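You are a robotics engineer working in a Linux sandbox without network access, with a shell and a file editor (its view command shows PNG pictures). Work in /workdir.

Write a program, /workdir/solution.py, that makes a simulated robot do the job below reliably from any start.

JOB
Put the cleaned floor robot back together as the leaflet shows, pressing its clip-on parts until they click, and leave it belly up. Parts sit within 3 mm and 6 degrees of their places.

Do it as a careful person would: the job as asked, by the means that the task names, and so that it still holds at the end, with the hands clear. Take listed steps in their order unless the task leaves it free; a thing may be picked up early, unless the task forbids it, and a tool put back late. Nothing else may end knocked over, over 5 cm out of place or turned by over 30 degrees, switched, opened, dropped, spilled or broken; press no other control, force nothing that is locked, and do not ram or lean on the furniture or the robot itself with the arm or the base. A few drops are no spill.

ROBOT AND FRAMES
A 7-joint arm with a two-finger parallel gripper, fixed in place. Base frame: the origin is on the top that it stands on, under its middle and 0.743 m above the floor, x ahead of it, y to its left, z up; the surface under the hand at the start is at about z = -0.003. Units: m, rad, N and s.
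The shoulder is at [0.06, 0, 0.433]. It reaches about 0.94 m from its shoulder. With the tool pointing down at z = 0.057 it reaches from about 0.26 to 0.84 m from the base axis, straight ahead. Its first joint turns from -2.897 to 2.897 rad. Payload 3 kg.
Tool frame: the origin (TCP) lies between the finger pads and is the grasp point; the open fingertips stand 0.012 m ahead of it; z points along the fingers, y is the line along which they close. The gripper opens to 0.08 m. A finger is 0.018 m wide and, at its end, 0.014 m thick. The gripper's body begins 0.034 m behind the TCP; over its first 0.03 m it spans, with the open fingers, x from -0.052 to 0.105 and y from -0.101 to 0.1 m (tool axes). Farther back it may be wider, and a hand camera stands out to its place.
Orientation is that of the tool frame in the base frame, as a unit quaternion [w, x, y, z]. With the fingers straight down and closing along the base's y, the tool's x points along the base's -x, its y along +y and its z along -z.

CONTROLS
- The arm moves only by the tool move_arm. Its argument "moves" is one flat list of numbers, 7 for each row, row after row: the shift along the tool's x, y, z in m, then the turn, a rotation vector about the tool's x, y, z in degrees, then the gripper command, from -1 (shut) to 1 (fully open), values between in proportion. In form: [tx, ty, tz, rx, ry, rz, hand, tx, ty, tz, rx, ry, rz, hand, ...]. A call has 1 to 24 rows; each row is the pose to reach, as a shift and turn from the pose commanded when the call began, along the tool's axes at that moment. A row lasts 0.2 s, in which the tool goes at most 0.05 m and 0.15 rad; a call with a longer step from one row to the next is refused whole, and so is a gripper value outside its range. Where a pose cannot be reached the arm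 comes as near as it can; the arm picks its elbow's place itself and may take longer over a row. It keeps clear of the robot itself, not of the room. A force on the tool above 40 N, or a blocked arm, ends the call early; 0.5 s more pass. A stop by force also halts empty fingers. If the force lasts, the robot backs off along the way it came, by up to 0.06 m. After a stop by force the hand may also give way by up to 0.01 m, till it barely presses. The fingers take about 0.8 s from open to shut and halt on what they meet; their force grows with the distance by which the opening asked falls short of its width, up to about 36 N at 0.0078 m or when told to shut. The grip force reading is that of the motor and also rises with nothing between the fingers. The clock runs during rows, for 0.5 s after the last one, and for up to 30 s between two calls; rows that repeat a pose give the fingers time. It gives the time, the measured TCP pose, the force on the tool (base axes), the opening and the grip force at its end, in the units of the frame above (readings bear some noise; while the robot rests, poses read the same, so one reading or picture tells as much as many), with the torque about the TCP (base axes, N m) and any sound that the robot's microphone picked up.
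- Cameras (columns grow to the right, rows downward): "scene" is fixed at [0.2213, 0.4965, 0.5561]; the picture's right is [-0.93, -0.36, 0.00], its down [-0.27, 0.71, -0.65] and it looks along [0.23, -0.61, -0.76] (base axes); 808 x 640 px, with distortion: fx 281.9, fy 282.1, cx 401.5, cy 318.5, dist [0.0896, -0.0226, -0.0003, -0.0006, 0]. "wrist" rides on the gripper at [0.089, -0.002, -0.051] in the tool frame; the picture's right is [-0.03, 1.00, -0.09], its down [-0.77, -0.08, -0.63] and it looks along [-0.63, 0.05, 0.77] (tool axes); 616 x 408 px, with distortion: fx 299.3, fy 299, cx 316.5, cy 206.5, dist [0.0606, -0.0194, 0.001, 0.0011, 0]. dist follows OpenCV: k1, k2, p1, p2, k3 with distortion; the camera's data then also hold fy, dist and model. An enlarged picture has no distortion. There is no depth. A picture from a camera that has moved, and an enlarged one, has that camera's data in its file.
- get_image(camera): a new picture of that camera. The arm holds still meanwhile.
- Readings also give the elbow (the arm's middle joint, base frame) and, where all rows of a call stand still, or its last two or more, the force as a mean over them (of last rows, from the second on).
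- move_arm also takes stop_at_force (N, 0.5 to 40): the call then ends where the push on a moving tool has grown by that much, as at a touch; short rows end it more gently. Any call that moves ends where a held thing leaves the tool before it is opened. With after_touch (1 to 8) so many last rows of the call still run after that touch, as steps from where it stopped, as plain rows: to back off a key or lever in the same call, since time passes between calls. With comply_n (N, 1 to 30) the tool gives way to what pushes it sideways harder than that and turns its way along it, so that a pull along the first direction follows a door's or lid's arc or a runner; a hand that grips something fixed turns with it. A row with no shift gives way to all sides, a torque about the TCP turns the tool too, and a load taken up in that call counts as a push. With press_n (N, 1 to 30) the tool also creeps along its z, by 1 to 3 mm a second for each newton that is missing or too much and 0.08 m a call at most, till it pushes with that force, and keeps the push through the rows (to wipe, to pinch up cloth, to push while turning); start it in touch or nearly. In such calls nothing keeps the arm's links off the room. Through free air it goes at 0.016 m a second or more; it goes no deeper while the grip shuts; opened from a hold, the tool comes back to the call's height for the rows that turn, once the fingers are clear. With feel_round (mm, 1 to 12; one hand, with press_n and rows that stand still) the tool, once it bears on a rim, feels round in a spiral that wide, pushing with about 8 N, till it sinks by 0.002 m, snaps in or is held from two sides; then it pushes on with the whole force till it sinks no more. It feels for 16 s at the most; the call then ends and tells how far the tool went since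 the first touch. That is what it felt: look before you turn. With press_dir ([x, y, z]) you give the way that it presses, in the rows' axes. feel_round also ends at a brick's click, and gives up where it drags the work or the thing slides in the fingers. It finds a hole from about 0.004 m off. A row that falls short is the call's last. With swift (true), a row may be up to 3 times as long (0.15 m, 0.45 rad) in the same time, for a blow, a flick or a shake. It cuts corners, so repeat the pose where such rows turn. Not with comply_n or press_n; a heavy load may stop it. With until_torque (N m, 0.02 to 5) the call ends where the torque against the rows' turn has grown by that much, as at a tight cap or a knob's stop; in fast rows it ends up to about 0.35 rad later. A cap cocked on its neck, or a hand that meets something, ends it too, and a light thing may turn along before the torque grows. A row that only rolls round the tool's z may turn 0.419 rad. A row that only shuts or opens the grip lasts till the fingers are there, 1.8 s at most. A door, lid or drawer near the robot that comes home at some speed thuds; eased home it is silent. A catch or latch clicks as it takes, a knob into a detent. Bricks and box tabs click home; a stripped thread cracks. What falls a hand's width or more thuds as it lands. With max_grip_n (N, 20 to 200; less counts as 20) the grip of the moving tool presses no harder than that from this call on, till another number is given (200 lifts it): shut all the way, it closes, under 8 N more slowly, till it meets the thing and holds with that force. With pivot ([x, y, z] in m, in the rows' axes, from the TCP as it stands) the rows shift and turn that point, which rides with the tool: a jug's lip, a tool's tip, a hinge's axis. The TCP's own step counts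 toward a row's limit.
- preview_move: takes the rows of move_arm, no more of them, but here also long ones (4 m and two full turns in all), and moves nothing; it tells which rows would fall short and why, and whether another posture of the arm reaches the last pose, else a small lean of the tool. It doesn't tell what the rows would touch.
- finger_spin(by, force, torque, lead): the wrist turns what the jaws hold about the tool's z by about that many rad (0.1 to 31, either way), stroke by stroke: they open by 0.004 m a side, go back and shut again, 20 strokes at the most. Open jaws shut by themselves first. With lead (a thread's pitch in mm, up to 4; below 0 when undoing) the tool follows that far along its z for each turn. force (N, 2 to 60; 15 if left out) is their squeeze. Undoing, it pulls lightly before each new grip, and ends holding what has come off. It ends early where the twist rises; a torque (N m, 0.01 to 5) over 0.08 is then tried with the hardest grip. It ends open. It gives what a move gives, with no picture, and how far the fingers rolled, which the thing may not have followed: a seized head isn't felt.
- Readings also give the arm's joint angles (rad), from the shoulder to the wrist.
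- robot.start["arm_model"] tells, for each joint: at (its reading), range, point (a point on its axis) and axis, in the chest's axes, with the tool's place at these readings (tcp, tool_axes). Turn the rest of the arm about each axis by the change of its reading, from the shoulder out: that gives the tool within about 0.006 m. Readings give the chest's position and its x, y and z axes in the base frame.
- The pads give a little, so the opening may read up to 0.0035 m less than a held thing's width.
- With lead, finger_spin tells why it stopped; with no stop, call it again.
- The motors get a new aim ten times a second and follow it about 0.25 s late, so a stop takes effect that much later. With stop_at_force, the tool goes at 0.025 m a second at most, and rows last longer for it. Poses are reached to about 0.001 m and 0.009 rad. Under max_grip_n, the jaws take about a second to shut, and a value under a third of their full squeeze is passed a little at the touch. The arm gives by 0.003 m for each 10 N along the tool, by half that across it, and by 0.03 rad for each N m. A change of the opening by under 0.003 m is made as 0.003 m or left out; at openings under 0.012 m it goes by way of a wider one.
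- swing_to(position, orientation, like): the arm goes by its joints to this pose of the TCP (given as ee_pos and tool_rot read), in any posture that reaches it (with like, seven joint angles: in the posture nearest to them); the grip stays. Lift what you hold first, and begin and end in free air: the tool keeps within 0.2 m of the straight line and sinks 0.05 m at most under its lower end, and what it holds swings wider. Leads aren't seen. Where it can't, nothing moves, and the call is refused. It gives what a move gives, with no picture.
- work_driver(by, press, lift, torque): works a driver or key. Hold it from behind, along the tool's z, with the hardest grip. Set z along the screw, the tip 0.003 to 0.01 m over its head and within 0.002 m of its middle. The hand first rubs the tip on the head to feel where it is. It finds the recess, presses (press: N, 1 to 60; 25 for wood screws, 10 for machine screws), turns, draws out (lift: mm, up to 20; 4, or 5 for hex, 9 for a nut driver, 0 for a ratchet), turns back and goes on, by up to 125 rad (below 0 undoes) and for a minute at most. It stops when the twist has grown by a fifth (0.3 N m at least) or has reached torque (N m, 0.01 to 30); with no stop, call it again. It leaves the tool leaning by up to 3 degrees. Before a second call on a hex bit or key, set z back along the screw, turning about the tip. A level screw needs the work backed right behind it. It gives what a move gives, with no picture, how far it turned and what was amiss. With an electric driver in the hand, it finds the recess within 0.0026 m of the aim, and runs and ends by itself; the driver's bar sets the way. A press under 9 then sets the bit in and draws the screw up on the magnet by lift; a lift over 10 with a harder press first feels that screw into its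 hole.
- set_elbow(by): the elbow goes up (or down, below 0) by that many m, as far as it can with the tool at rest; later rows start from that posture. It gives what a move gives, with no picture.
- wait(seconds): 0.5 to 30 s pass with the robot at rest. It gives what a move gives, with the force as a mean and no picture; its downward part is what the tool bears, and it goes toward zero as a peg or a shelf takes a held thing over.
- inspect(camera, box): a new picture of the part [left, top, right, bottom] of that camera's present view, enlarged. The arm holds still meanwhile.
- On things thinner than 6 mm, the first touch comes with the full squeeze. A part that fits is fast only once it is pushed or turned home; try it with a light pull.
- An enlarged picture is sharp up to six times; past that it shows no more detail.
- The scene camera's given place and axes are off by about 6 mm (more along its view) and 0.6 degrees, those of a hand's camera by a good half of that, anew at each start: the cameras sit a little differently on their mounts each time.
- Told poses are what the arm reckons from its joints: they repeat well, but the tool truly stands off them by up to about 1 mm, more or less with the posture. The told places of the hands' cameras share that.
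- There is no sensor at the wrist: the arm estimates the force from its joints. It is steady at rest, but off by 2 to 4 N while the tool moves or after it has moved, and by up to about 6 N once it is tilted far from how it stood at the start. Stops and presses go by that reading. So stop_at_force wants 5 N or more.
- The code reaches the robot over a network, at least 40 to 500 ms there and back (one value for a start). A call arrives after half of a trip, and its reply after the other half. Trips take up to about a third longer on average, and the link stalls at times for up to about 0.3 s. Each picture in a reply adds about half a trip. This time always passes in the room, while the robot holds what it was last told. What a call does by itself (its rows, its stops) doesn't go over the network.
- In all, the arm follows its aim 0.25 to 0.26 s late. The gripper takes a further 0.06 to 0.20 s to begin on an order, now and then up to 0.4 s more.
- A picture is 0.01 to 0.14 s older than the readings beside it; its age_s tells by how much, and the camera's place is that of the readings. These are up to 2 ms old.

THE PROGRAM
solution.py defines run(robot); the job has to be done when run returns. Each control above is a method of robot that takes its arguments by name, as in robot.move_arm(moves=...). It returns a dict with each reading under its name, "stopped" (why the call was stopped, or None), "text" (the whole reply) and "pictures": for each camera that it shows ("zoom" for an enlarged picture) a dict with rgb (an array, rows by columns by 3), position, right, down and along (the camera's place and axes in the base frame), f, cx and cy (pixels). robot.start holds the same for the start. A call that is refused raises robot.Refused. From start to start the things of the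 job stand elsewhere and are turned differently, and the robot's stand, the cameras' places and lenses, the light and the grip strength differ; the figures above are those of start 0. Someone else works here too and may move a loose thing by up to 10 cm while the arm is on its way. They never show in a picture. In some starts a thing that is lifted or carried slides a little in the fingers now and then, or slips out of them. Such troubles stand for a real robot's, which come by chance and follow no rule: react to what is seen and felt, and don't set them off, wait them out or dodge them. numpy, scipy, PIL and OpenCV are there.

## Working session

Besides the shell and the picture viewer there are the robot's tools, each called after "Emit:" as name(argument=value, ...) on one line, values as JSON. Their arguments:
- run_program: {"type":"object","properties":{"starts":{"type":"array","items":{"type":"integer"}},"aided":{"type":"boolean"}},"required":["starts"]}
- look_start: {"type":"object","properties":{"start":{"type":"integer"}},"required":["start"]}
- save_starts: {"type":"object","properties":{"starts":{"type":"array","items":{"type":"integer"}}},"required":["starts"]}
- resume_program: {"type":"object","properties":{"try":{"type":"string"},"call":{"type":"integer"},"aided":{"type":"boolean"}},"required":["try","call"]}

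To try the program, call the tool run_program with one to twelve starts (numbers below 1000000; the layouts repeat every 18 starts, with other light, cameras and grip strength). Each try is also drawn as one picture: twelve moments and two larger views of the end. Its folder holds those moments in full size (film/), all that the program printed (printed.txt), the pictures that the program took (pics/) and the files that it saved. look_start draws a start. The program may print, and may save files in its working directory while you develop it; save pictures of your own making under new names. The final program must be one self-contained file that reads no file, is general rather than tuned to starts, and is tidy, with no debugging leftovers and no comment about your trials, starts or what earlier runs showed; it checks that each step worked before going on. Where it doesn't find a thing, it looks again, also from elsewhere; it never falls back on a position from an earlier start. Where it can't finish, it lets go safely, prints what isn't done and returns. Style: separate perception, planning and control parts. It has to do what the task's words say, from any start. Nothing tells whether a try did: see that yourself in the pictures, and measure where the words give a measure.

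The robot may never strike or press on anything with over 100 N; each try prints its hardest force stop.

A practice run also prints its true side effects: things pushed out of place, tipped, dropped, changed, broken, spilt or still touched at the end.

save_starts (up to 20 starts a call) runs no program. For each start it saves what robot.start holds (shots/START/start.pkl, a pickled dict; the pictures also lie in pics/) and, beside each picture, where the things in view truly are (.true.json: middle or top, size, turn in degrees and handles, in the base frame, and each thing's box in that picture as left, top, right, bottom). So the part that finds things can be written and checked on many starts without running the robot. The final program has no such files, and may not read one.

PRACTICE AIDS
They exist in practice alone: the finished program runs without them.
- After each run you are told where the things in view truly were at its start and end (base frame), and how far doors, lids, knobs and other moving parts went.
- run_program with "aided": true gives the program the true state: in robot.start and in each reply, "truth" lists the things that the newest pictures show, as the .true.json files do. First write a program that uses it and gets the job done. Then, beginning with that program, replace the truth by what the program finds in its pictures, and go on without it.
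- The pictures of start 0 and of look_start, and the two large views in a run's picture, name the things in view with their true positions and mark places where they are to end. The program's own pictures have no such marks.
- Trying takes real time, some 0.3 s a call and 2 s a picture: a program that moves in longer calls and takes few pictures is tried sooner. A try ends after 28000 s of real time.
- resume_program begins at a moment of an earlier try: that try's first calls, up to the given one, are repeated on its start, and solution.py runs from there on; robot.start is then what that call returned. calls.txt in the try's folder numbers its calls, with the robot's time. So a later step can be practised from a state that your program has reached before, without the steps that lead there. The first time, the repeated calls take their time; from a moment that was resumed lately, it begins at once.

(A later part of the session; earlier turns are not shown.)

```bash
cd /workdir && sed -i '/# TMP/d' src/*.py && wc -l src/*.py && ls dev runs | head -120
```

```text
   192 src/a_geometry.py
   485 src/b_models.py
   194 src/c_fitting.py
   268 src/d_finding.py
   420 src/e_planning.py
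   260 src/f_control.py
   396 src/g_job.py
  2215 total
dev:
aid.py
aided.py
ck.py
devlog.py
ed.py
l1.py
l2.py
m1.py
m2.py
m3.py
m4.py
meas.py
mount7.npy
p1.py
p2.py
p3.py
plot.py
r1.py
rep.py
show.py
slides.py
sv.py
t1.py
t2.py
t3.py
topple.py
truth.py
u1.py
util.py
x1.py
x2.py
xlib.py

runs:
002_start1
003_start7
005_start7
006_start7
007_start7
008_start7
009_start7
010_start0
010_start14
011_start7
012_start7
013_start7
014_start0
015_start0
016_start0
017_start0
018_start18
018_start19
018_start20
018_start21
018_start22
018_start23
018_start24
018_start25
018_start26
019_start27
019_start28
019_start29
019_start30
019_start31
019_start32
019_start33
019_start34
019_start35
020_start5
021_start0
021_start1
021_start3
021_start9
022_start0
022_start50
023_start41
023_start44
023_start49
024_start49
025_start10
025_start11
025_start12
025_start13
025_start15
025_start16
025_start17
025_start2
025_start4
025_start6
025_start7
025_start8
```

```bash
cd /workdir && cat src/a_*.py src/b_*.py
```

```text
"""Reassembles the floor robot in the order of its leaflet.

Perception fits edge models of the body and its parts to pictures of the hand camera, which
it calibrates on the body. Planning picks reachable, collision-free views, grasps and paths.
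Control moves the arm. The job part strings these together and checks every step.
"""
from contextlib import suppress
from dataclasses import dataclass, field, replace
from functools import cached_property, lru_cache
from itertools import cycle, islice, product

import cv2
import numpy as np
from scipy import fft, ndimage
from scipy.spatial.distance import cdist
from scipy.spatial.transform import Rotation

# ======================================================================================
# Geometry
# ======================================================================================

MM = 1e-3
EX, EY, EZ = np.eye(3)


def unit(v):
    v = np.asarray(v, float)
    return v / np.maximum(np.linalg.norm(v, axis=-1, keepdims=True), 1e-12)


def rotation(vector):
    return cv2.Rodrigues(np.asarray(vector, float))[0]


def rotation_vector(matrix):
    """Axis times angle of a rotation matrix, exact for small angles too."""
    half = 0.5 * (matrix - matrix.T)[[2, 0, 1], [1, 2, 0]]
    if np.trace(matrix) > 2.9999:
        return half
    return cv2.Rodrigues(np.ascontiguousarray(matrix))[0].ravel()


def frame(position=(0, 0, 0), axes=None, yaw=0.0):
    """4 x 4 pose from a position and either a rotation matrix or a turn about z."""
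    pose = np.eye(4)
    pose[:3, :3] = rotation(EZ * yaw) if axes is None else axes
    pose[:3, 3] = position
    return pose


def inverse(pose):
    return frame(-pose[:3, :3].T @ pose[:3, 3], pose[:3, :3].T)


def transform(pose, points):
    return np.asarray(points, float) @ pose[:3, :3].T + pose[:3, 3]


def shifted(pose, shift):
    return frame(pose[:3, 3] + shift, pose[:3, :3])


def yaw_of(pose):
    return np.arctan2(pose[1, 0], pose[0, 0])


def tilt_of(pose):
    return np.arccos(np.clip(pose[2, 2], -1, 1))


def wrap(angle, period=2 * np.pi):
    return (angle + period / 2) % period - period / 2


def distance(a, b):
    return np.linalg.norm(a[:3, 3] - b[:3, 3])


def angle_between(a, b):
    return np.arccos(np.clip((np.sum(a[:3, :3] * b[:3, :3]) - 1) / 2, -1, 1))


def swing(start, end):
    """Rotation vector of the shortest turn from one unit vector to another."""
    axis = np.cross(start, end)
    return unit(axis) * np.arctan2(np.linalg.norm(axis), np.dot(start, end))


@dataclass
class Solid:
    """A box, or a cylinder about its z, given by its pose and half sizes."""
    pose: np.ndarray
    half: np.ndarray
    cylinder: bool = False

    def placed(self, pose, scale=1.0):
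        local = frame(self.pose[:3, 3] * scale, self.pose[:3, :3])
        return Solid(pose @ local, self.half * scale, self.cylinder)

    def corners(self):
        return transform(self.pose, np.array(list(product((-1, 1), repeat=3))) * self.half)

    def distance_from(self, point):
        """A quick lower bound of one point's distance."""
        return (np.abs((point - self.pose[:3, 3]) @ self.pose[:3, :3]) - self.half).max()

    def gap(self, points):
        """Signed distance of points from the surface."""
        local = np.abs((points - self.pose[:3, 3]) @ self.pose[:3, :3])
        over = local - self.half
        if self.cylinder:
            over = np.c_[np.hypot(local[:, 0], local[:, 1]) - self.half[0], over[:, 2]]
        return np.linalg.norm(np.maximum(over, 0), axis=1) + np.minimum(over.max(1), 0)

    def crossing(self, points, eye, grow):
        """Where the lines from points to the eye enter and leave the solid, as shares of their length."""
        start = (points - self.pose[:3, 3]) @ self.pose[:3, :3]
        way = (eye - points) @ self.pose[:3, :3] + 1e-12
        half = self.half + grow
        low, high = (-half - start) / way, (half - start) / way
        enter, leave = np.minimum(low, high).max(1), np.maximum(low, high).min(1)
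        if self.cylinder:
            a = (way[:, :2] ** 2).sum(1)
            b = (way[:, :2] * start[:, :2]).sum(1)
            root = np.sqrt(np.maximum(b * b - a * ((start[:, :2] ** 2).sum(1) - half[0] ** 2), 0))
            enter, leave = np.maximum(enter, (-b - root) / a), np.minimum(leave, (root - b) / a)
        return enter, leave

    def hides(self, points, eye, grow=0.0):
        """Which points have this solid between them and the eye."""
        enter, leave = self.crossing(points, eye, grow)
        return (enter < leave) & (leave > 0) & (enter < 1)


@dataclass
class Hollowed:
    """Solids with bays sunk into their top, the deepest bay first. It serves wherever a solid does."""
    solids: list
    bays: list

    def placed(self, pose, scale=1.0):
        return Hollowed(*([solid.placed(pose, scale) for solid in group] for group in (self.solids, self.bays)))

    def corners(self):
        return np.vstack([solid.corners() for solid in self.solids])

    def distance_from(self, point):
        return min(solid.distance_from(point) for solid in self.solids)

    def gap(self, points):
        gaps = np.min([solid.gap(points) for solid in self.solids], 0)
        near = gaps < 0.004
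        for bay in self.bays if near.any() else ():
            gaps[near] = np.maximum(gaps[near], -bay.gap(points[near]))
        return gaps

    def hides(self, points, eye, grow=0.0):
        for bay in self.bays:
            enter, leave = bay.crossing(points, eye, 0.0)
            points = points + (eye - points) * (leave * (enter < 0) * (leave > 0))[:, None]
        return np.any([solid.hides(points, eye, grow) for solid in self.solids], 0)


def block(x, y, z):
    """Axis-aligned solid from three ranges in mm."""
    ranges = np.array([x, y, z], float) * MM
    return Solid(frame(ranges.mean(1)), np.abs(ranges[:, 1] - ranges[:, 0]) / 2)


def skin(solids, spacing):
    """Points spread over the surfaces of solids."""
    points = []
    for solid in solids:
        ticks = [np.linspace(-1, 1, int(2 * half / spacing) + 2) for half in solid.half]
        grid = np.stack(np.meshgrid(*ticks), -1).reshape(-1, 3)
        grid = grid[np.abs(grid).max(1) == 1]
        if solid.cylinder:
            grid[:, :2] = unit(grid[:, :2]) * np.abs(grid[:, :2]).max(1, keepdims=True)
        points.append(transform(solid.pose, grid * solid.half))
    return np.vstack(points)


def clearance(points, obstacles, enough=0.03):
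    """The least distance of points from obstacles, as far as it is under `enough`."""
    middle = points.mean(0)
    radius = np.linalg.norm(points - middle, axis=1).max()
    for solid in obstacles:
        if solid.distance_from(middle) < radius + enough:
            enough = min(enough, solid.gap(points).min())
    return enough


# ======================================================================================
# Models of the kit, in mm at nominal size; one common scale is measured on the body
# ======================================================================================

class Shape:
    """Sampled edges and solids of a rigid thing. Its origin is the middle of its underside.

    A sample has a point, a tangent, the normals of the faces on either side, the radius to
    which the edge is rounded, a side (for a cylinder's outline), a contrast (1 where the
    inside of a flat outline is the brighter side, -1 the darker, 0 either) and a weight.
    """

    def __init__(self, spacing=2.0):
        self.spacing = spacing
        self.samples = np.zeros((0, 18))
        self.solids = []

    def _add(self, points, tangent, face_a, face_b, radius=0.0, side=0, contrast=0, weight=1.0,
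             owner=-1):
        rows = np.zeros((len(points), 18))
        rows[:, 0:3], rows[:, 3:6], rows[:, 6:9], rows[:, 9:12] = points * MM, tangent, face_a, face_b
        rows[:, 12:] = radius * MM, side, contrast, weight * self.spacing, owner, len(self.samples)
        self.samples = np.vstack([self.samples, rows])

    def line(self, start, end, face_a=EZ, face_b=EZ, **traits):
        start, end = np.array(start, float), np.array(end, float)
        count = int((np.linalg.norm(end - start) - 1) / self.spacing)
        if count > 0:
            along = (np.arange(count) - (count - 1) / 2)[:, None] * self.spacing
            tangent = unit(end - start)
            self._add((start + end) / 2 + along * tangent, tangent, face_a, face_b, **traits)
        return self

    def outline(self, corners, z, **traits):
        """A flat, closed polygon, given anticlockwise."""
        for a, b in zip(corners, corners[1:] + corners[:1]):
            self.line((*a, z), (*b, z), **traits)
        return self

    def rectangle(self, centre, size, **traits):
        (x, y, z), w, h = centre, size[0] / 2, size[1] / 2
        corners = [(x - w, y - h), (x + w, y - h), (x + w, y + h), (x - w, y + h)]
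        return self.outline(corners, z, **traits)

    def _spokes(self, radius, axes):
        count = max(10, int(2 * np.pi * radius / self.spacing))
        angle = (np.arange(count)[:, None] + 0.5) * 2 * np.pi / count
        return np.cos(angle) * axes[:, 0] + np.sin(angle) * axes[:, 1]

    def circle(self, centre, radius, face=EZ, **traits):
        out = self._spokes(radius, rotation(swing(EZ, face)))
        self._add(centre + out * radius, np.cross(face, out), face, face, **traits)
        return self

    def box(self, centre, size, radius=0.0, yaw=0.0, weight=1.0):
        axes = rotation(EZ * yaw).T
        core = axes * (np.array(size)[:, None] / 2 - radius)
        for k, a, b in product(range(3), (-1, 1), (-1, 1)):
            i, j = (k + 1) % 3, (k + 2) % 3
            middle = centre + a * core[i] + b * core[j]
            self.line(middle - core[k], middle + core[k], a * axes[i], b * axes[j],
                      radius=radius, weight=weight, owner=len(self.solids))
        self.solids.append(Solid(frame(np.array(centre) * MM, yaw=yaw), np.array(size) * MM / 2))
        return self

    def cylinder(self, centre, axis, diameter, length, radius=0.0, weight=1.0, flank=1.0):
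        axes = rotation(swing(EZ, axis))
        out = self._spokes(diameter / 2, axes)
        reach = axis * (length / 2 - radius)
        for end in (-1, 1):
            self._add(centre + end * reach + out * (diameter / 2 - radius), np.cross(axis, out),
                      out, end * axis, radius=radius, weight=weight, owner=len(self.solids))
            self.line(centre - reach, centre + reach, radius=diameter / 2, side=end,
                      weight=weight * flank, owner=len(self.solids))
        half = np.array([diameter, diameter, length]) * MM / 2
        self.solids.append(Solid(frame(np.array(centre) * MM, axes), half, True))
        return self

    def dome(self, centre, radius, weight=1.0):
        out = self._spokes(radius, np.eye(3))
        self._add(centre + 0 * out, np.cross(EZ, out), out, EZ, radius=radius, weight=weight,
                  owner=len(self.solids))
        self.solids.append(Solid(frame(np.array(centre) * MM), np.full(3, 0.8 * radius * MM), True))
        return self

    @cached_property
    def extent(self):
        """Points all over the shape."""
        return np.vstack([skin(self.solids, 0.005), self.samples[:, :3]])

    @cached_property
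    def core(self):
        return self.extent[:, 2].max() / 2 * EZ

    def seen_from(self, eye):
        """Visible samples for an eye in this shape's frame: their indices, points and weights."""
        rows = self.samples
        points, tangent, face_a, face_b = rows[:, 0:3], rows[:, 3:6], rows[:, 6:9], rows[:, 9:12]
        radius, side, _, weight, owner = rows[:, 12:17].T
        sight = eye - points
        across = np.cross(tangent, sight)
        clear = np.linalg.norm(across, axis=1) > 1.5 * radius
        away = np.where(clear, np.linalg.norm(across, axis=1), 1.0)
        sees_a, sees_b = (sight * face_a).sum(1) > 0, (sight * face_b).sum(1) > 0
        outward = np.where(side != 0, side, np.sign((across * (face_a + face_b)).sum(1)))
        crease = sees_a & sees_b & (side == 0)
        grazing = unit(across) * (outward / np.sqrt(1 - (radius / away) ** 2))[:, None]
        points = points + radius[:, None] * np.where(crease[:, None], unit(face_a + face_b), grazing)
        weight = np.where(crease, weight / (1 + (radius / (0.5 * MM)) ** 2), weight)
        visible = (sees_a | sees_b | (side != 0)) & (weight > 0) & clear
        for k, solid in enumerate(self.solids):
            visible &= (owner == k) | ~solid.hides(points, eye, -0.15 * MM)
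        index = np.flatnonzero(visible)
        return index, points[index], weight[index]


DECK, ROLLER_AXLE, MAT = 66.0, 16.0, 8.0
BAYS = [(-126.2, 12, 32, 84, 22), (126.2, 12, 32, 84, 22), (0, -70.1, 77, 39, 25), (0, -70.1, 28, 69, 40),
        (0, 82, 111, 51, 30), (0, 12, 152, 62, 38), (0, -70.1, 95, 75, 62), (0, 12, 159, 75, 62)]
LEAFLET_LEAN, BLACK_PICTURES = rotation(EX * np.pi / 3), ((-158, 229), (25, 52), (141, 52))


def body_shape():
    shape = Shape(spacing=3.0)
    shape.rectangle((0, 82, DECK), (110.8, 50.9))
    shape.rectangle((0, 12, DECK), (159.0, 74.9))
    shape.rectangle((0, 12, DECK - 3), (152, 61.9), contrast=-1)
    shape.rectangle((0, -70.1, DECK), (94.9, 74.9))
    half = [(13.9, -104.6), (13.9, -89.5), (38.4, -89.5), (38.4, -50.7), (13.9, -50.7), (13.9, -35.7)]
    shape.outline(half + [(-x, y) for x, y in half[::-1]], DECK - 3, contrast=-1)
    shape.rectangle((98.2, 98.1, DECK + 0.2), (50.3, 32.4), contrast=1)
    shape.circle((0, -127.3, DECK), 14.4)
    for side in (-1, 1):
        shape.rectangle((side * 126.2, 12, DECK), (31.8, 83.8))
        shape.rectangle((side * 93.1, 12, DECK), (17.8, 30.8))
        shape.rectangle((side * 34, -128.2, DECK + 0.6), (16.3, 20.3))
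        shape.circle((side * 108.1, -104.2, DECK + 1.3), 13)
        for x, y in ((130.1, 76.1), (68, 64.1), (62.1, -44.1), (130.2, -62.1)):
            shape.circle((side * x, y, DECK + 0.4), 2.9, weight=0.5)
        shape.circle((side * 108.1, -104.2, DECK + 11.2), 2.9, weight=0.5)
        shape.circle((side * 60, 129.1, DECK + 8), 2.9, weight=0.5)
    return shape


def body_hull():
    """The body as an obstacle: a square with round corners, its bays and its pegs."""
    shape = Shape().box((0, 0, DECK / 2), (300, 170, DECK)).box((0, 0, DECK / 2), (170, 300, DECK))
    for x, y in product((-85, 85), repeat=2):
        shape.cylinder((x, y, DECK / 2), EZ, 130, DECK)
    bays = [block((x - length / 2, x + length / 2), (y - width / 2, y + width / 2), (floor, DECK + 8))
            for x, y, length, width, floor in BAYS]
    shape.solids = [Hollowed(shape.solids, bays)]
    for side in (-1, 1):
        shape.cylinder((side * 108.1, -104.2, DECK + 5.6), EZ, 6, 11.2)
        shape.cylinder((side * 60, 129.1, DECK + 4), EZ, 6, 8)
    return shape


def leaflet_shape():
    """An A3 sheet that leans back on a prop. Its origin is the middle of its lower edge."""
    top, front, half = 297 * LEAFLET_LEAN[:, 1], LEAFLET_LEAN[:, 2], 210 * EX
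    shape = Shape(6.0).line(-half, half, front, -EZ).line(top + half, top - half, front, EZ, weight=3)
    shape.line(half, half + top, front, EX).line(top - half, -half, front, -EX)
    shape.solids = [block((-210, 210), (0, 297), (-10, -1)).placed(frame(axes=LEAFLET_LEAN)),
                    block((-210, 210), (100, 190), (5, 130)), block((-210, 210), (150, 170), (130, 245))]
    return shape


def battery_shape():
    return Shape().box((0, 0, 19), (76, 38, 38), 2.5).rectangle((0, 0, 38), (52.5, 23.5), contrast=1)


def cover_shape():
    return Shape().box((0, 0, 1.5), (94, 74, 3), 0.7).box((0, 0, 9), (40, 12, 12), 2)


def roller_shape():
    shape = Shape().cylinder((0, 0, ROLLER_AXLE), EX, 26, 146, 1, flank=0.2)
    for end in (-1, 1):
        shape.cylinder((end * 86.25, 0, ROLLER_AXLE), EX, 7, 26.5, weight=2)
    return shape


def clip_shape():
    shape = Shape(1.0).box((0, 0, 9), (30, 17, 18), 1.2)
    for x in (-6, 0, 6):
        shape.rectangle((x, 0, 18.2), (1.4, 12), weight=0.4)
    return shape


def guard_shape():
    shape = Shape().box((0, 0, 17.3), (14, 32, 11.4), 2).box((0, 0, 10.6), (16, 62, 2), 0.3, weight=0.5)
    for side in (-1, 1):
        shape.box((0, side * 33.5, 5.25), (158, 7, 10.5), 0.6)
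        shape.box((side * 77, 0, 5.25), (4.2, 60, 10.5), 0.6)
        shape.box((side * 42, 0, 10.6), (4, 62, 2), 0.3, weight=0.5)
    return shape


def wheel_shape():
    shape = Shape().box((0, 0, 22), (82.9, 30.9, 44), 1.7)
    return shape.cylinder((0, 0, 34), EY, 63, 18, 1, weight=0.3, flank=0)


def dust_box_shape():
    shape = Shape().box((0, 0, 23), (110, 50, 46), 0.3)
    shape.solids = [block((-55, 55), (-25, 25), (0, 3))]
    for side in (-1, 1):
        shape.solids += [block((side * 52.2, side * 55), (-25, 25), (0, 46)), block((-55, 55), (side * 22.2, side * 25), (0, 46))]
    return shape.rectangle((0, 0, 46), (104.4, 44.4))


def mesh_shape():
    shape = Shape().box((0, 0, 2.4), (102, 42, 4.8), 0.8).box((0, 0, 11.5), (32, 8, 13), 1.5)
    return shape.rectangle((0, 0, 4.8), (94, 34))


def filter_shape():
    shape = Shape().box((0, 0, 11.1), (110, 50, 9.8), 1.1).box((0, 0, 3), (103, 43, 6), 0.5, weight=0.5)
    return shape.rectangle((0, 0, 16.7), (101.4, 42), contrast=1, weight=0.5)


def mop_shape():
    return Shape().box((0, 0, 10), (189.5, 31.5, 12), 2.4).box((0, 0, 5.4), (190, 32, 10.8), weight=0.3)


def side_brush_shape():
    shape = Shape(1.0).cylinder((0, 0, 13), EZ, 24, 5.6, 1.3).cylinder((0, 0, 5.2), EZ, 24, 10.4)
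    for yaw in np.radians([0, 120, 240]):
        turn = rotation(EZ * yaw)
        shape.box(turn @ (18, 0, 5.6), (16, 5, 3.6), 0.8, yaw)
        for side in (-1, 1):
            ends = [turn @ (28, -side * 0.9, 5.5), turn @ (50, -side * 3.6, 5.5)]
            shape.line(*ends[::side], weight=0.3, contrast=-1).line(*ends[::-side], -EZ, -EZ, weight=0.3, contrast=-1)
    return shape.circle((0, 0, 1), 4.2, -EZ, weight=2, contrast=-1, owner=1)


def caster_shape():
    shape = Shape(1.0).cylinder((0, 0, 12), EZ, 27.8, 24, 2)
    return shape.circle((0, 0, 32.4), 5, weight=0.5).dome((0, 0, 22.5), 11, 0.5)


@dataclass
class Paint:
    """A part's colour at the spots of a small grid: ranges of hue, saturation and brightness."""
    xs: tuple
    ys: tuple
    z: float
    hue: tuple = (0, 360)
    saturation: tuple = (0, 0.12)
    brightness: tuple = (0.65, 3)


@dataclass
class Grip:
    """Where the fingers go on a part: the direction in which they close, the width between them,
    the height of their tips and the places (x, y) that will do.
    A grip that cannot seat the part serves to fetch it from an awkward spot."""
    closing: float
    width: float
    tip: float
    places: tuple = ((0, 0),)
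    seats: bool = True


@dataclass
class Handle:
    """Where the fingers can take a part that has tumbled: the axis along which they close, the width
    between them and a grid of points to close on."""
    axis: np.ndarray
    width: float
    xs: tuple
    ys: tuple
    zs: tuple


@dataclass(eq=False)
class Kind:
    """A kind of part, coloured `top` from above and `flank` otherwise. `seats` are its places
    (x, y, turn) in the body. Its underside is at `entry` as it meets the rim of its seat and at `home`
    once it sits; gripping fingers have to stay above `floor`. `push` is where fingertips press it home.
    It `spins` if its seat does not fix its angle; `period` is the turn after which its shape is the same."""
    name: str
    shape: Shape
    top: Paint
    flank: Paint
    seats: list
    entry: float
    home: float
    floor: float
    push: Grip
    grips: list
    handles: list
    clicks: bool = False
    spins: bool = False
    period: float = np.pi


ALONG, ACROSS = 0.0, np.pi / 2
OFF_CENTRE = ((20, 0), (-20, 0), (40, 0), (-40, 0))
BLUE, GREEN, ORANGE, YELLOW = (188, 240), (90, 160), (12, 40), (44, 68)
BLACK, GREY, WHITE = (0, 0.75), (0.8, 1.15), (1.1, 3)
BODY, BODY_HULL, LEAFLET = body_shape(), body_hull(), leaflet_shape()

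BATTERY = Kind(
    "battery pack", battery_shape(),
    top=Paint((-31, 31), (-10, 0, 10), 38, BLUE, (0.1, 1)), flank=Paint((-31, 31), (0,), 19, BLUE, (0.1, 1), (0.4, 3)),
    seats=[(0, -70.1, 0)], entry=63, home=25, floor=63, push=Grip(ALONG, 0, 37),
    grips=[Grip(ACROSS, 38, 24), Grip(ALONG, 76, 24), Grip(ACROSS, 38, 24, OFF_CENTRE[:2], seats=False),
           Grip(ALONG, 76, 27, ((0, 10), (0, -10)), seats=False)],
    handles=[Handle(EX, 76, (0,), (-8, 8), (11, 27)), Handle(EY, 38, (-24, 0, 24), (0,), (11, 27)),
             Handle(EZ, 38, (-24, 0, 24), (-8, 8), (19,))])
COVER = Kind(
    "battery cover", cover_shape(),
    top=Paint((-35, 0, 35), (-24, 24), 3, GREEN, (0.04, 0.25)), flank=Paint((-20, 20), (0,), 1.5, GREEN, (0.04, 0.25), (0.4, 3)),
    seats=[(0, -70.1, 0)], entry=66, home=63, floor=66, push=Grip(ALONG, 0, 15), clicks=True,
    grips=[Grip(ACROSS, 12, 5), Grip(ALONG, 40, 5)],
    handles=[Handle(EY, 74, (-38, 0, 38), (0,), (1.5,)), Handle(EZ, 3, (-36, 36), (-26, 0, 26), (1.5,))])
ROLLER = Kind(
    "brush roller", roller_shape(),
    top=Paint((-60, -30, 0, 30, 60), (-5, 5), 27, ORANGE, (0.4, 2)), flank=Paint((-50, 0, 50), (0,), 16, ORANGE, (0.4, 2)),
    seats=[(0, 12, 0)], entry=53.5, home=41, floor=63, push=Grip(ALONG, 0, 31),
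    grips=[Grip(ACROSS, 31, 8.5), Grip(ACROSS, 31, 10, OFF_CENTRE, seats=False),
           Grip(ACROSS, 7, 11.5, ((88, 0), (-88, 0)), seats=False)],
    handles=[Handle(EY, 31, (-55, 0, 55), (0,), (16,))])
CLIP = Kind(
    "axle clip", clip_shape(),
    top=Paint((-8, 0, 8), (-2, 2), 18, YELLOW, (0.28, 2), (0.9, 3)), flank=Paint((-8, 0, 8), (0,), 9, YELLOW, (0.28, 2)),
    seats=[(-93.1, 12, ACROSS), (93.1, 12, ACROSS)], entry=66, home=60, floor=66, push=Grip(ALONG, 0, 18), clicks=True,
    grips=[Grip(ALONG, 30, 8), Grip(ACROSS, 17, 5, seats=False)],
    handles=[Handle(EX, 30, (0,), (-3, 3), (6, 12)), Handle(EY, 17, (-8, 0, 8), (0,), (6, 12))])
GUARD = Kind(
    "brush guard", guard_shape(),
    top=Paint((0,), (-9, 0, 9), 23, ORANGE, (0.3, 2)), flank=Paint((-60, -20, 20, 60), (-33.5, 33.5), 5),
    seats=[(0, 12, 0)], entry=66, home=63, floor=66, push=Grip(ACROSS, 0, 23), clicks=True,
    grips=[Grip(ALONG, 14, 13.6), Grip(ACROSS, 32, 13.6)],
    handles=[Handle(EY, 74, (-65, 0, 65), (0,), (5,)), Handle(EZ, 10.5, (-60, 60), (-33.5, 33.5), (5.25,))])
WHEEL = Kind(
    "wheel module", wheel_shape(),
    top=Paint((-35, 0, 35), (-9, 9), 44, saturation=(0, 0.2), brightness=BLACK),
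    flank=Paint((-25, 0, 25), (0,), 22, saturation=(0, 0.2), brightness=BLACK),
    seats=[(-126.2, 12, ACROSS), (126.2, 12, ACROSS)], entry=66, home=22, floor=78, push=Grip(ACROSS, 0, 66), clicks=True,
    grips=[Grip(ACROSS, 18, 48)],
    handles=[Handle(EY, 30.9, (-28, 0, 28), (0,), (10, 32)), Handle(EZ, 65.5, (0,), (-3, 3), (32.75,))])
DUST_BOX = Kind(
    "dust box", dust_box_shape(),
    top=Paint((-35, 0, 35), (-10, 10), 25, brightness=GREY), flank=Paint((-35, 0, 35), (0,), 23),
    seats=[(0, 82, 0)], entry=66, home=30, floor=75, push=Grip(ACROSS, 41, 46.5),
    grips=[Grip(ACROSS, 50, 30), Grip(ACROSS, 50, 30, OFF_CENTRE, seats=False),
           Grip(ALONG, 2.8, 32, ((53.6, 0), (-53.6, 0)), seats=False)],
    handles=[Handle(EY, 50, (-42, 0, 42), (0,), (10, 36)), Handle(EZ, 46, (-50, 50), (-20, 20), (23,))])
MESH = Kind(
    "mesh screen", mesh_shape(),
    top=Paint((-10, 0, 10), (0,), 17, ORANGE, (0.2, 2)), flank=Paint((-30, 0, 30), (-19, 19), 2.4, ORANGE, (0.2, 2)),
    seats=[(0, 82, 0)], entry=76, home=50, floor=76, push=Grip(ALONG, 0, 19.5),
    grips=[Grip(ALONG, 32, 7), Grip(ACROSS, 8, 7)],
    handles=[Handle(EY, 42, (-40, 0, 40), (0,), (2.4,)), Handle(EZ, 4.8, (-42, 42), (-14, 14), (2.4,))])
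FILTER = Kind(
    "pleated filter", filter_shape(),
    top=Paint((-40, 0, 40), (-12, 12), 17, brightness=WHITE), flank=Paint((-30, 0, 30), (0,), 2, brightness=BLACK),
    seats=[(0, 82, 0)], entry=76, home=70, floor=76, push=Grip(ACROSS, 43, 17.4),
    grips=[Grip(ACROSS, 50, 6), Grip(ACROSS, 50, 6, OFF_CENTRE, seats=False)],
    handles=[Handle(EY, 50, (-42, 0, 42), (0,), (11,)), Handle(EZ, 16.7, (-42, 42), (-14, 14), (8.3,))])
MOP = Kind(
    "mop plate", mop_shape(),
    top=Paint((-80, -40, 0, 40, 80), (-6, 6), 16, BLUE, (0.22, 0.5)), flank=Paint((-80, -30, 30, 80), (0,), 1, brightness=(0, 3)),
    seats=[(0, 129.1, 0)], entry=74, home=66, floor=67, push=Grip(ALONG, 0, 16), clicks=True,
    grips=[Grip(ACROSS, 32, 4, ((70, 0), (-70, 0))), Grip(ACROSS, 32, 4, ((0, 0), *OFF_CENTRE), seats=False)],
    handles=[Handle(EY, 32, (-80, 0, 80), (0,), (5, 11)), Handle(EZ, 16, (-80, 80), (-6, 6), (8,))])
SIDE_BRUSH = Kind(
    "side brush", side_brush_shape(),
    top=Paint((-4, 4), (-4, 4), 16, brightness=WHITE), flank=Paint((-6, 6), (-6, 6), 1),
    seats=[(-108.1, -104.2, 0), (108.1, -104.2, 0)], entry=77.2, home=67.3, floor=67.3, push=Grip(ALONG, 0, 16),
    clicks=True, spins=True, period=2 * np.pi / 3,
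    grips=[Grip(turn, 24, 8.8) for turn in np.radians([30, 90, 150])],
    handles=[Handle(rotation(EZ * turn) @ EX, 24, (0,), (0,), (4, 8, 12)) for turn in np.radians([30, 90, 150])])
CASTER = Kind(
    "ball caster", caster_shape(),
    top=Paint((-3, 3), (-3, 3), 30, brightness=WHITE), flank=Paint((-4, 4), (-4, 4), 12),
    seats=[(0, -127.3, 0)], entry=66, home=54, floor=67, push=Grip(ALONG, 0, 32.4), clicks=True, period=np.pi / 6,
    grips=[Grip(turn, 27.8, 12) for turn in np.radians(range(0, 180, 30))],
    handles=[Handle(EY, 27.8, (0,), (0,), (8, 16))])

LEAFLET_ORDER = [BATTERY, COVER, ROLLER, CLIP, GUARD, WHEEL, DUST_BOX, MESH, FILTER, MOP, SIDE_BRUSH, CASTER]


@dataclass(eq=False)
class Part:
    """A part, with the seat that it is home in, if any, and the grasps that have failed on it."""
    kind: Kind
    pose: np.ndarray
    seat: tuple = None
    mishaps: list = field(default_factory=list)


class World:
    """What is known of the bench. Parts of the kinds in `tumbled` may lie anywhere and any way up."""
    STAND = [block((-210, 152), (-128, 218), (82, 102)),
             Solid(frame((0, 0, 0.04)), np.array([0.122, 0.122, 0.05]), True),
             Solid(frame((0.06, 0, 0.32)), np.array([0.085, 0.085, 0.22]), True),
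             Solid(frame((-0.155, 0.175, 0.6)), np.array([0.04, 0.04, 0.5]), True)]

    def __init__(self):
        self.body, self.scale = np.eye(4), 1.0
        self.parts, self.leaflet, self.heaps = [], [], []
        self.bench, self.tumbled = None, set()

    def in_body(self, x, y, z, yaw=0.0):
        return self.body @ frame(np.array([x, y, z]) * MM * self.scale, yaw=yaw)

    def in_seat(self, seat, height):
        return self.in_body(*seat[:2], height, seat[2])

    def height_of(self, pose):
        """How high a pose is in the body, in the models' mm."""
        return (inverse(self.body) @ pose)[2, 3] / self.scale / MM

    def over_body(self, pose):
        return self.hull()[0].distance_from(np.r_[pose[:2, 3], self.body[2, 3] + 0.01]) < 0

    def ground_under(self, pose):
        """The height of the mat or the deck beneath a pose."""
        return self.body[2, 3] + DECK * MM * self.scale * self.over_body(pose)

    def core_of(self, kind, pose):
        return transform(pose, kind.shape.core * self.scale)

    def foot_of(self, kind, pose):
        """The height of what a part at this pose lies on."""
        return pose[2, 3] if tilt_of(pose) < 0.25 else transform(pose, kind.shape.extent * self.scale)[:, 2].min()

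    def has_room(self, kind, pose, *without):
        """Whether nothing known lies where a part of this kind would."""
        spine = transform(pose, np.outer((-0.6, 0, 0.6), kind.shape.solids[0].half[0] * EX) + 0.009 * EZ)
        twins = [self.core_of(kind, part.pose) for part in self.parts if part.kind is kind and part not in without]
        return (clearance(spine, self.tall() + self.hull() + self.kit(*without)) > (-0.004 if kind in self.tumbled else 0.005)
                and all(np.linalg.norm(twin - self.core_of(kind, pose)) > 0.014 for twin in twins))

    def move_body(self, pose):
        for part in self.parts:
            if part.seat:
                part.pose = pose @ inverse(self.body) @ part.pose
        self.body = pose

    def loose(self, kind):
        return [part for part in self.parts if part.kind is kind and not part.seat]

    def free_seats(self, kind):
        taken = [part.seat[:2] for part in self.parts if part.kind is kind and part.seat]
        return [seat for seat in kind.seats if seat[:2] not in taken]

    def seat_under(self, kind, pose):
        """The free seat, if any, that a part at this pose has entered."""
        for x, y, yaw in self.free_seats(kind):
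            offset = inverse(self.in_body(x, y, kind.entry, yaw)) @ pose
            askew = wrap(yaw_of(offset), 2 * np.pi if kind is ROLLER else kind.period)
            if np.hypot(*offset[:2, 3]) < 0.004 and offset[2, 3] < 0 and tilt_of(offset) < 0.12:
                if abs(askew) < 0.07 or kind is CASTER:
                    return x, y, yaw + yaw_of(offset) - askew
        return None

    def lacks(self, kind):
        return len(self.loose(kind)) < len(self.free_seats(kind))

    def solids_of(self, shape, pose):
        return [solid.placed(pose, self.scale) for solid in shape.solids]

    def corners_of(self, shape, pose):
        return np.vstack([solid.corners() for solid in self.solids_of(shape, pose)])

    def footprint(self, shape, pose):
        return cv2.convexHull(self.corners_of(shape, pose)[:, :2].astype(np.float32))

    def tall(self):
        return self.STAND + self.leaflet

    def kit(self, *without):
        """The solids of the parts."""
        return [solid for part in self.parts if part not in without
                for solid in self.solids_of(part.kind.shape, part.pose)]

    def hull(self):
        return self.solids_of(BODY_HULL, self.body)
```

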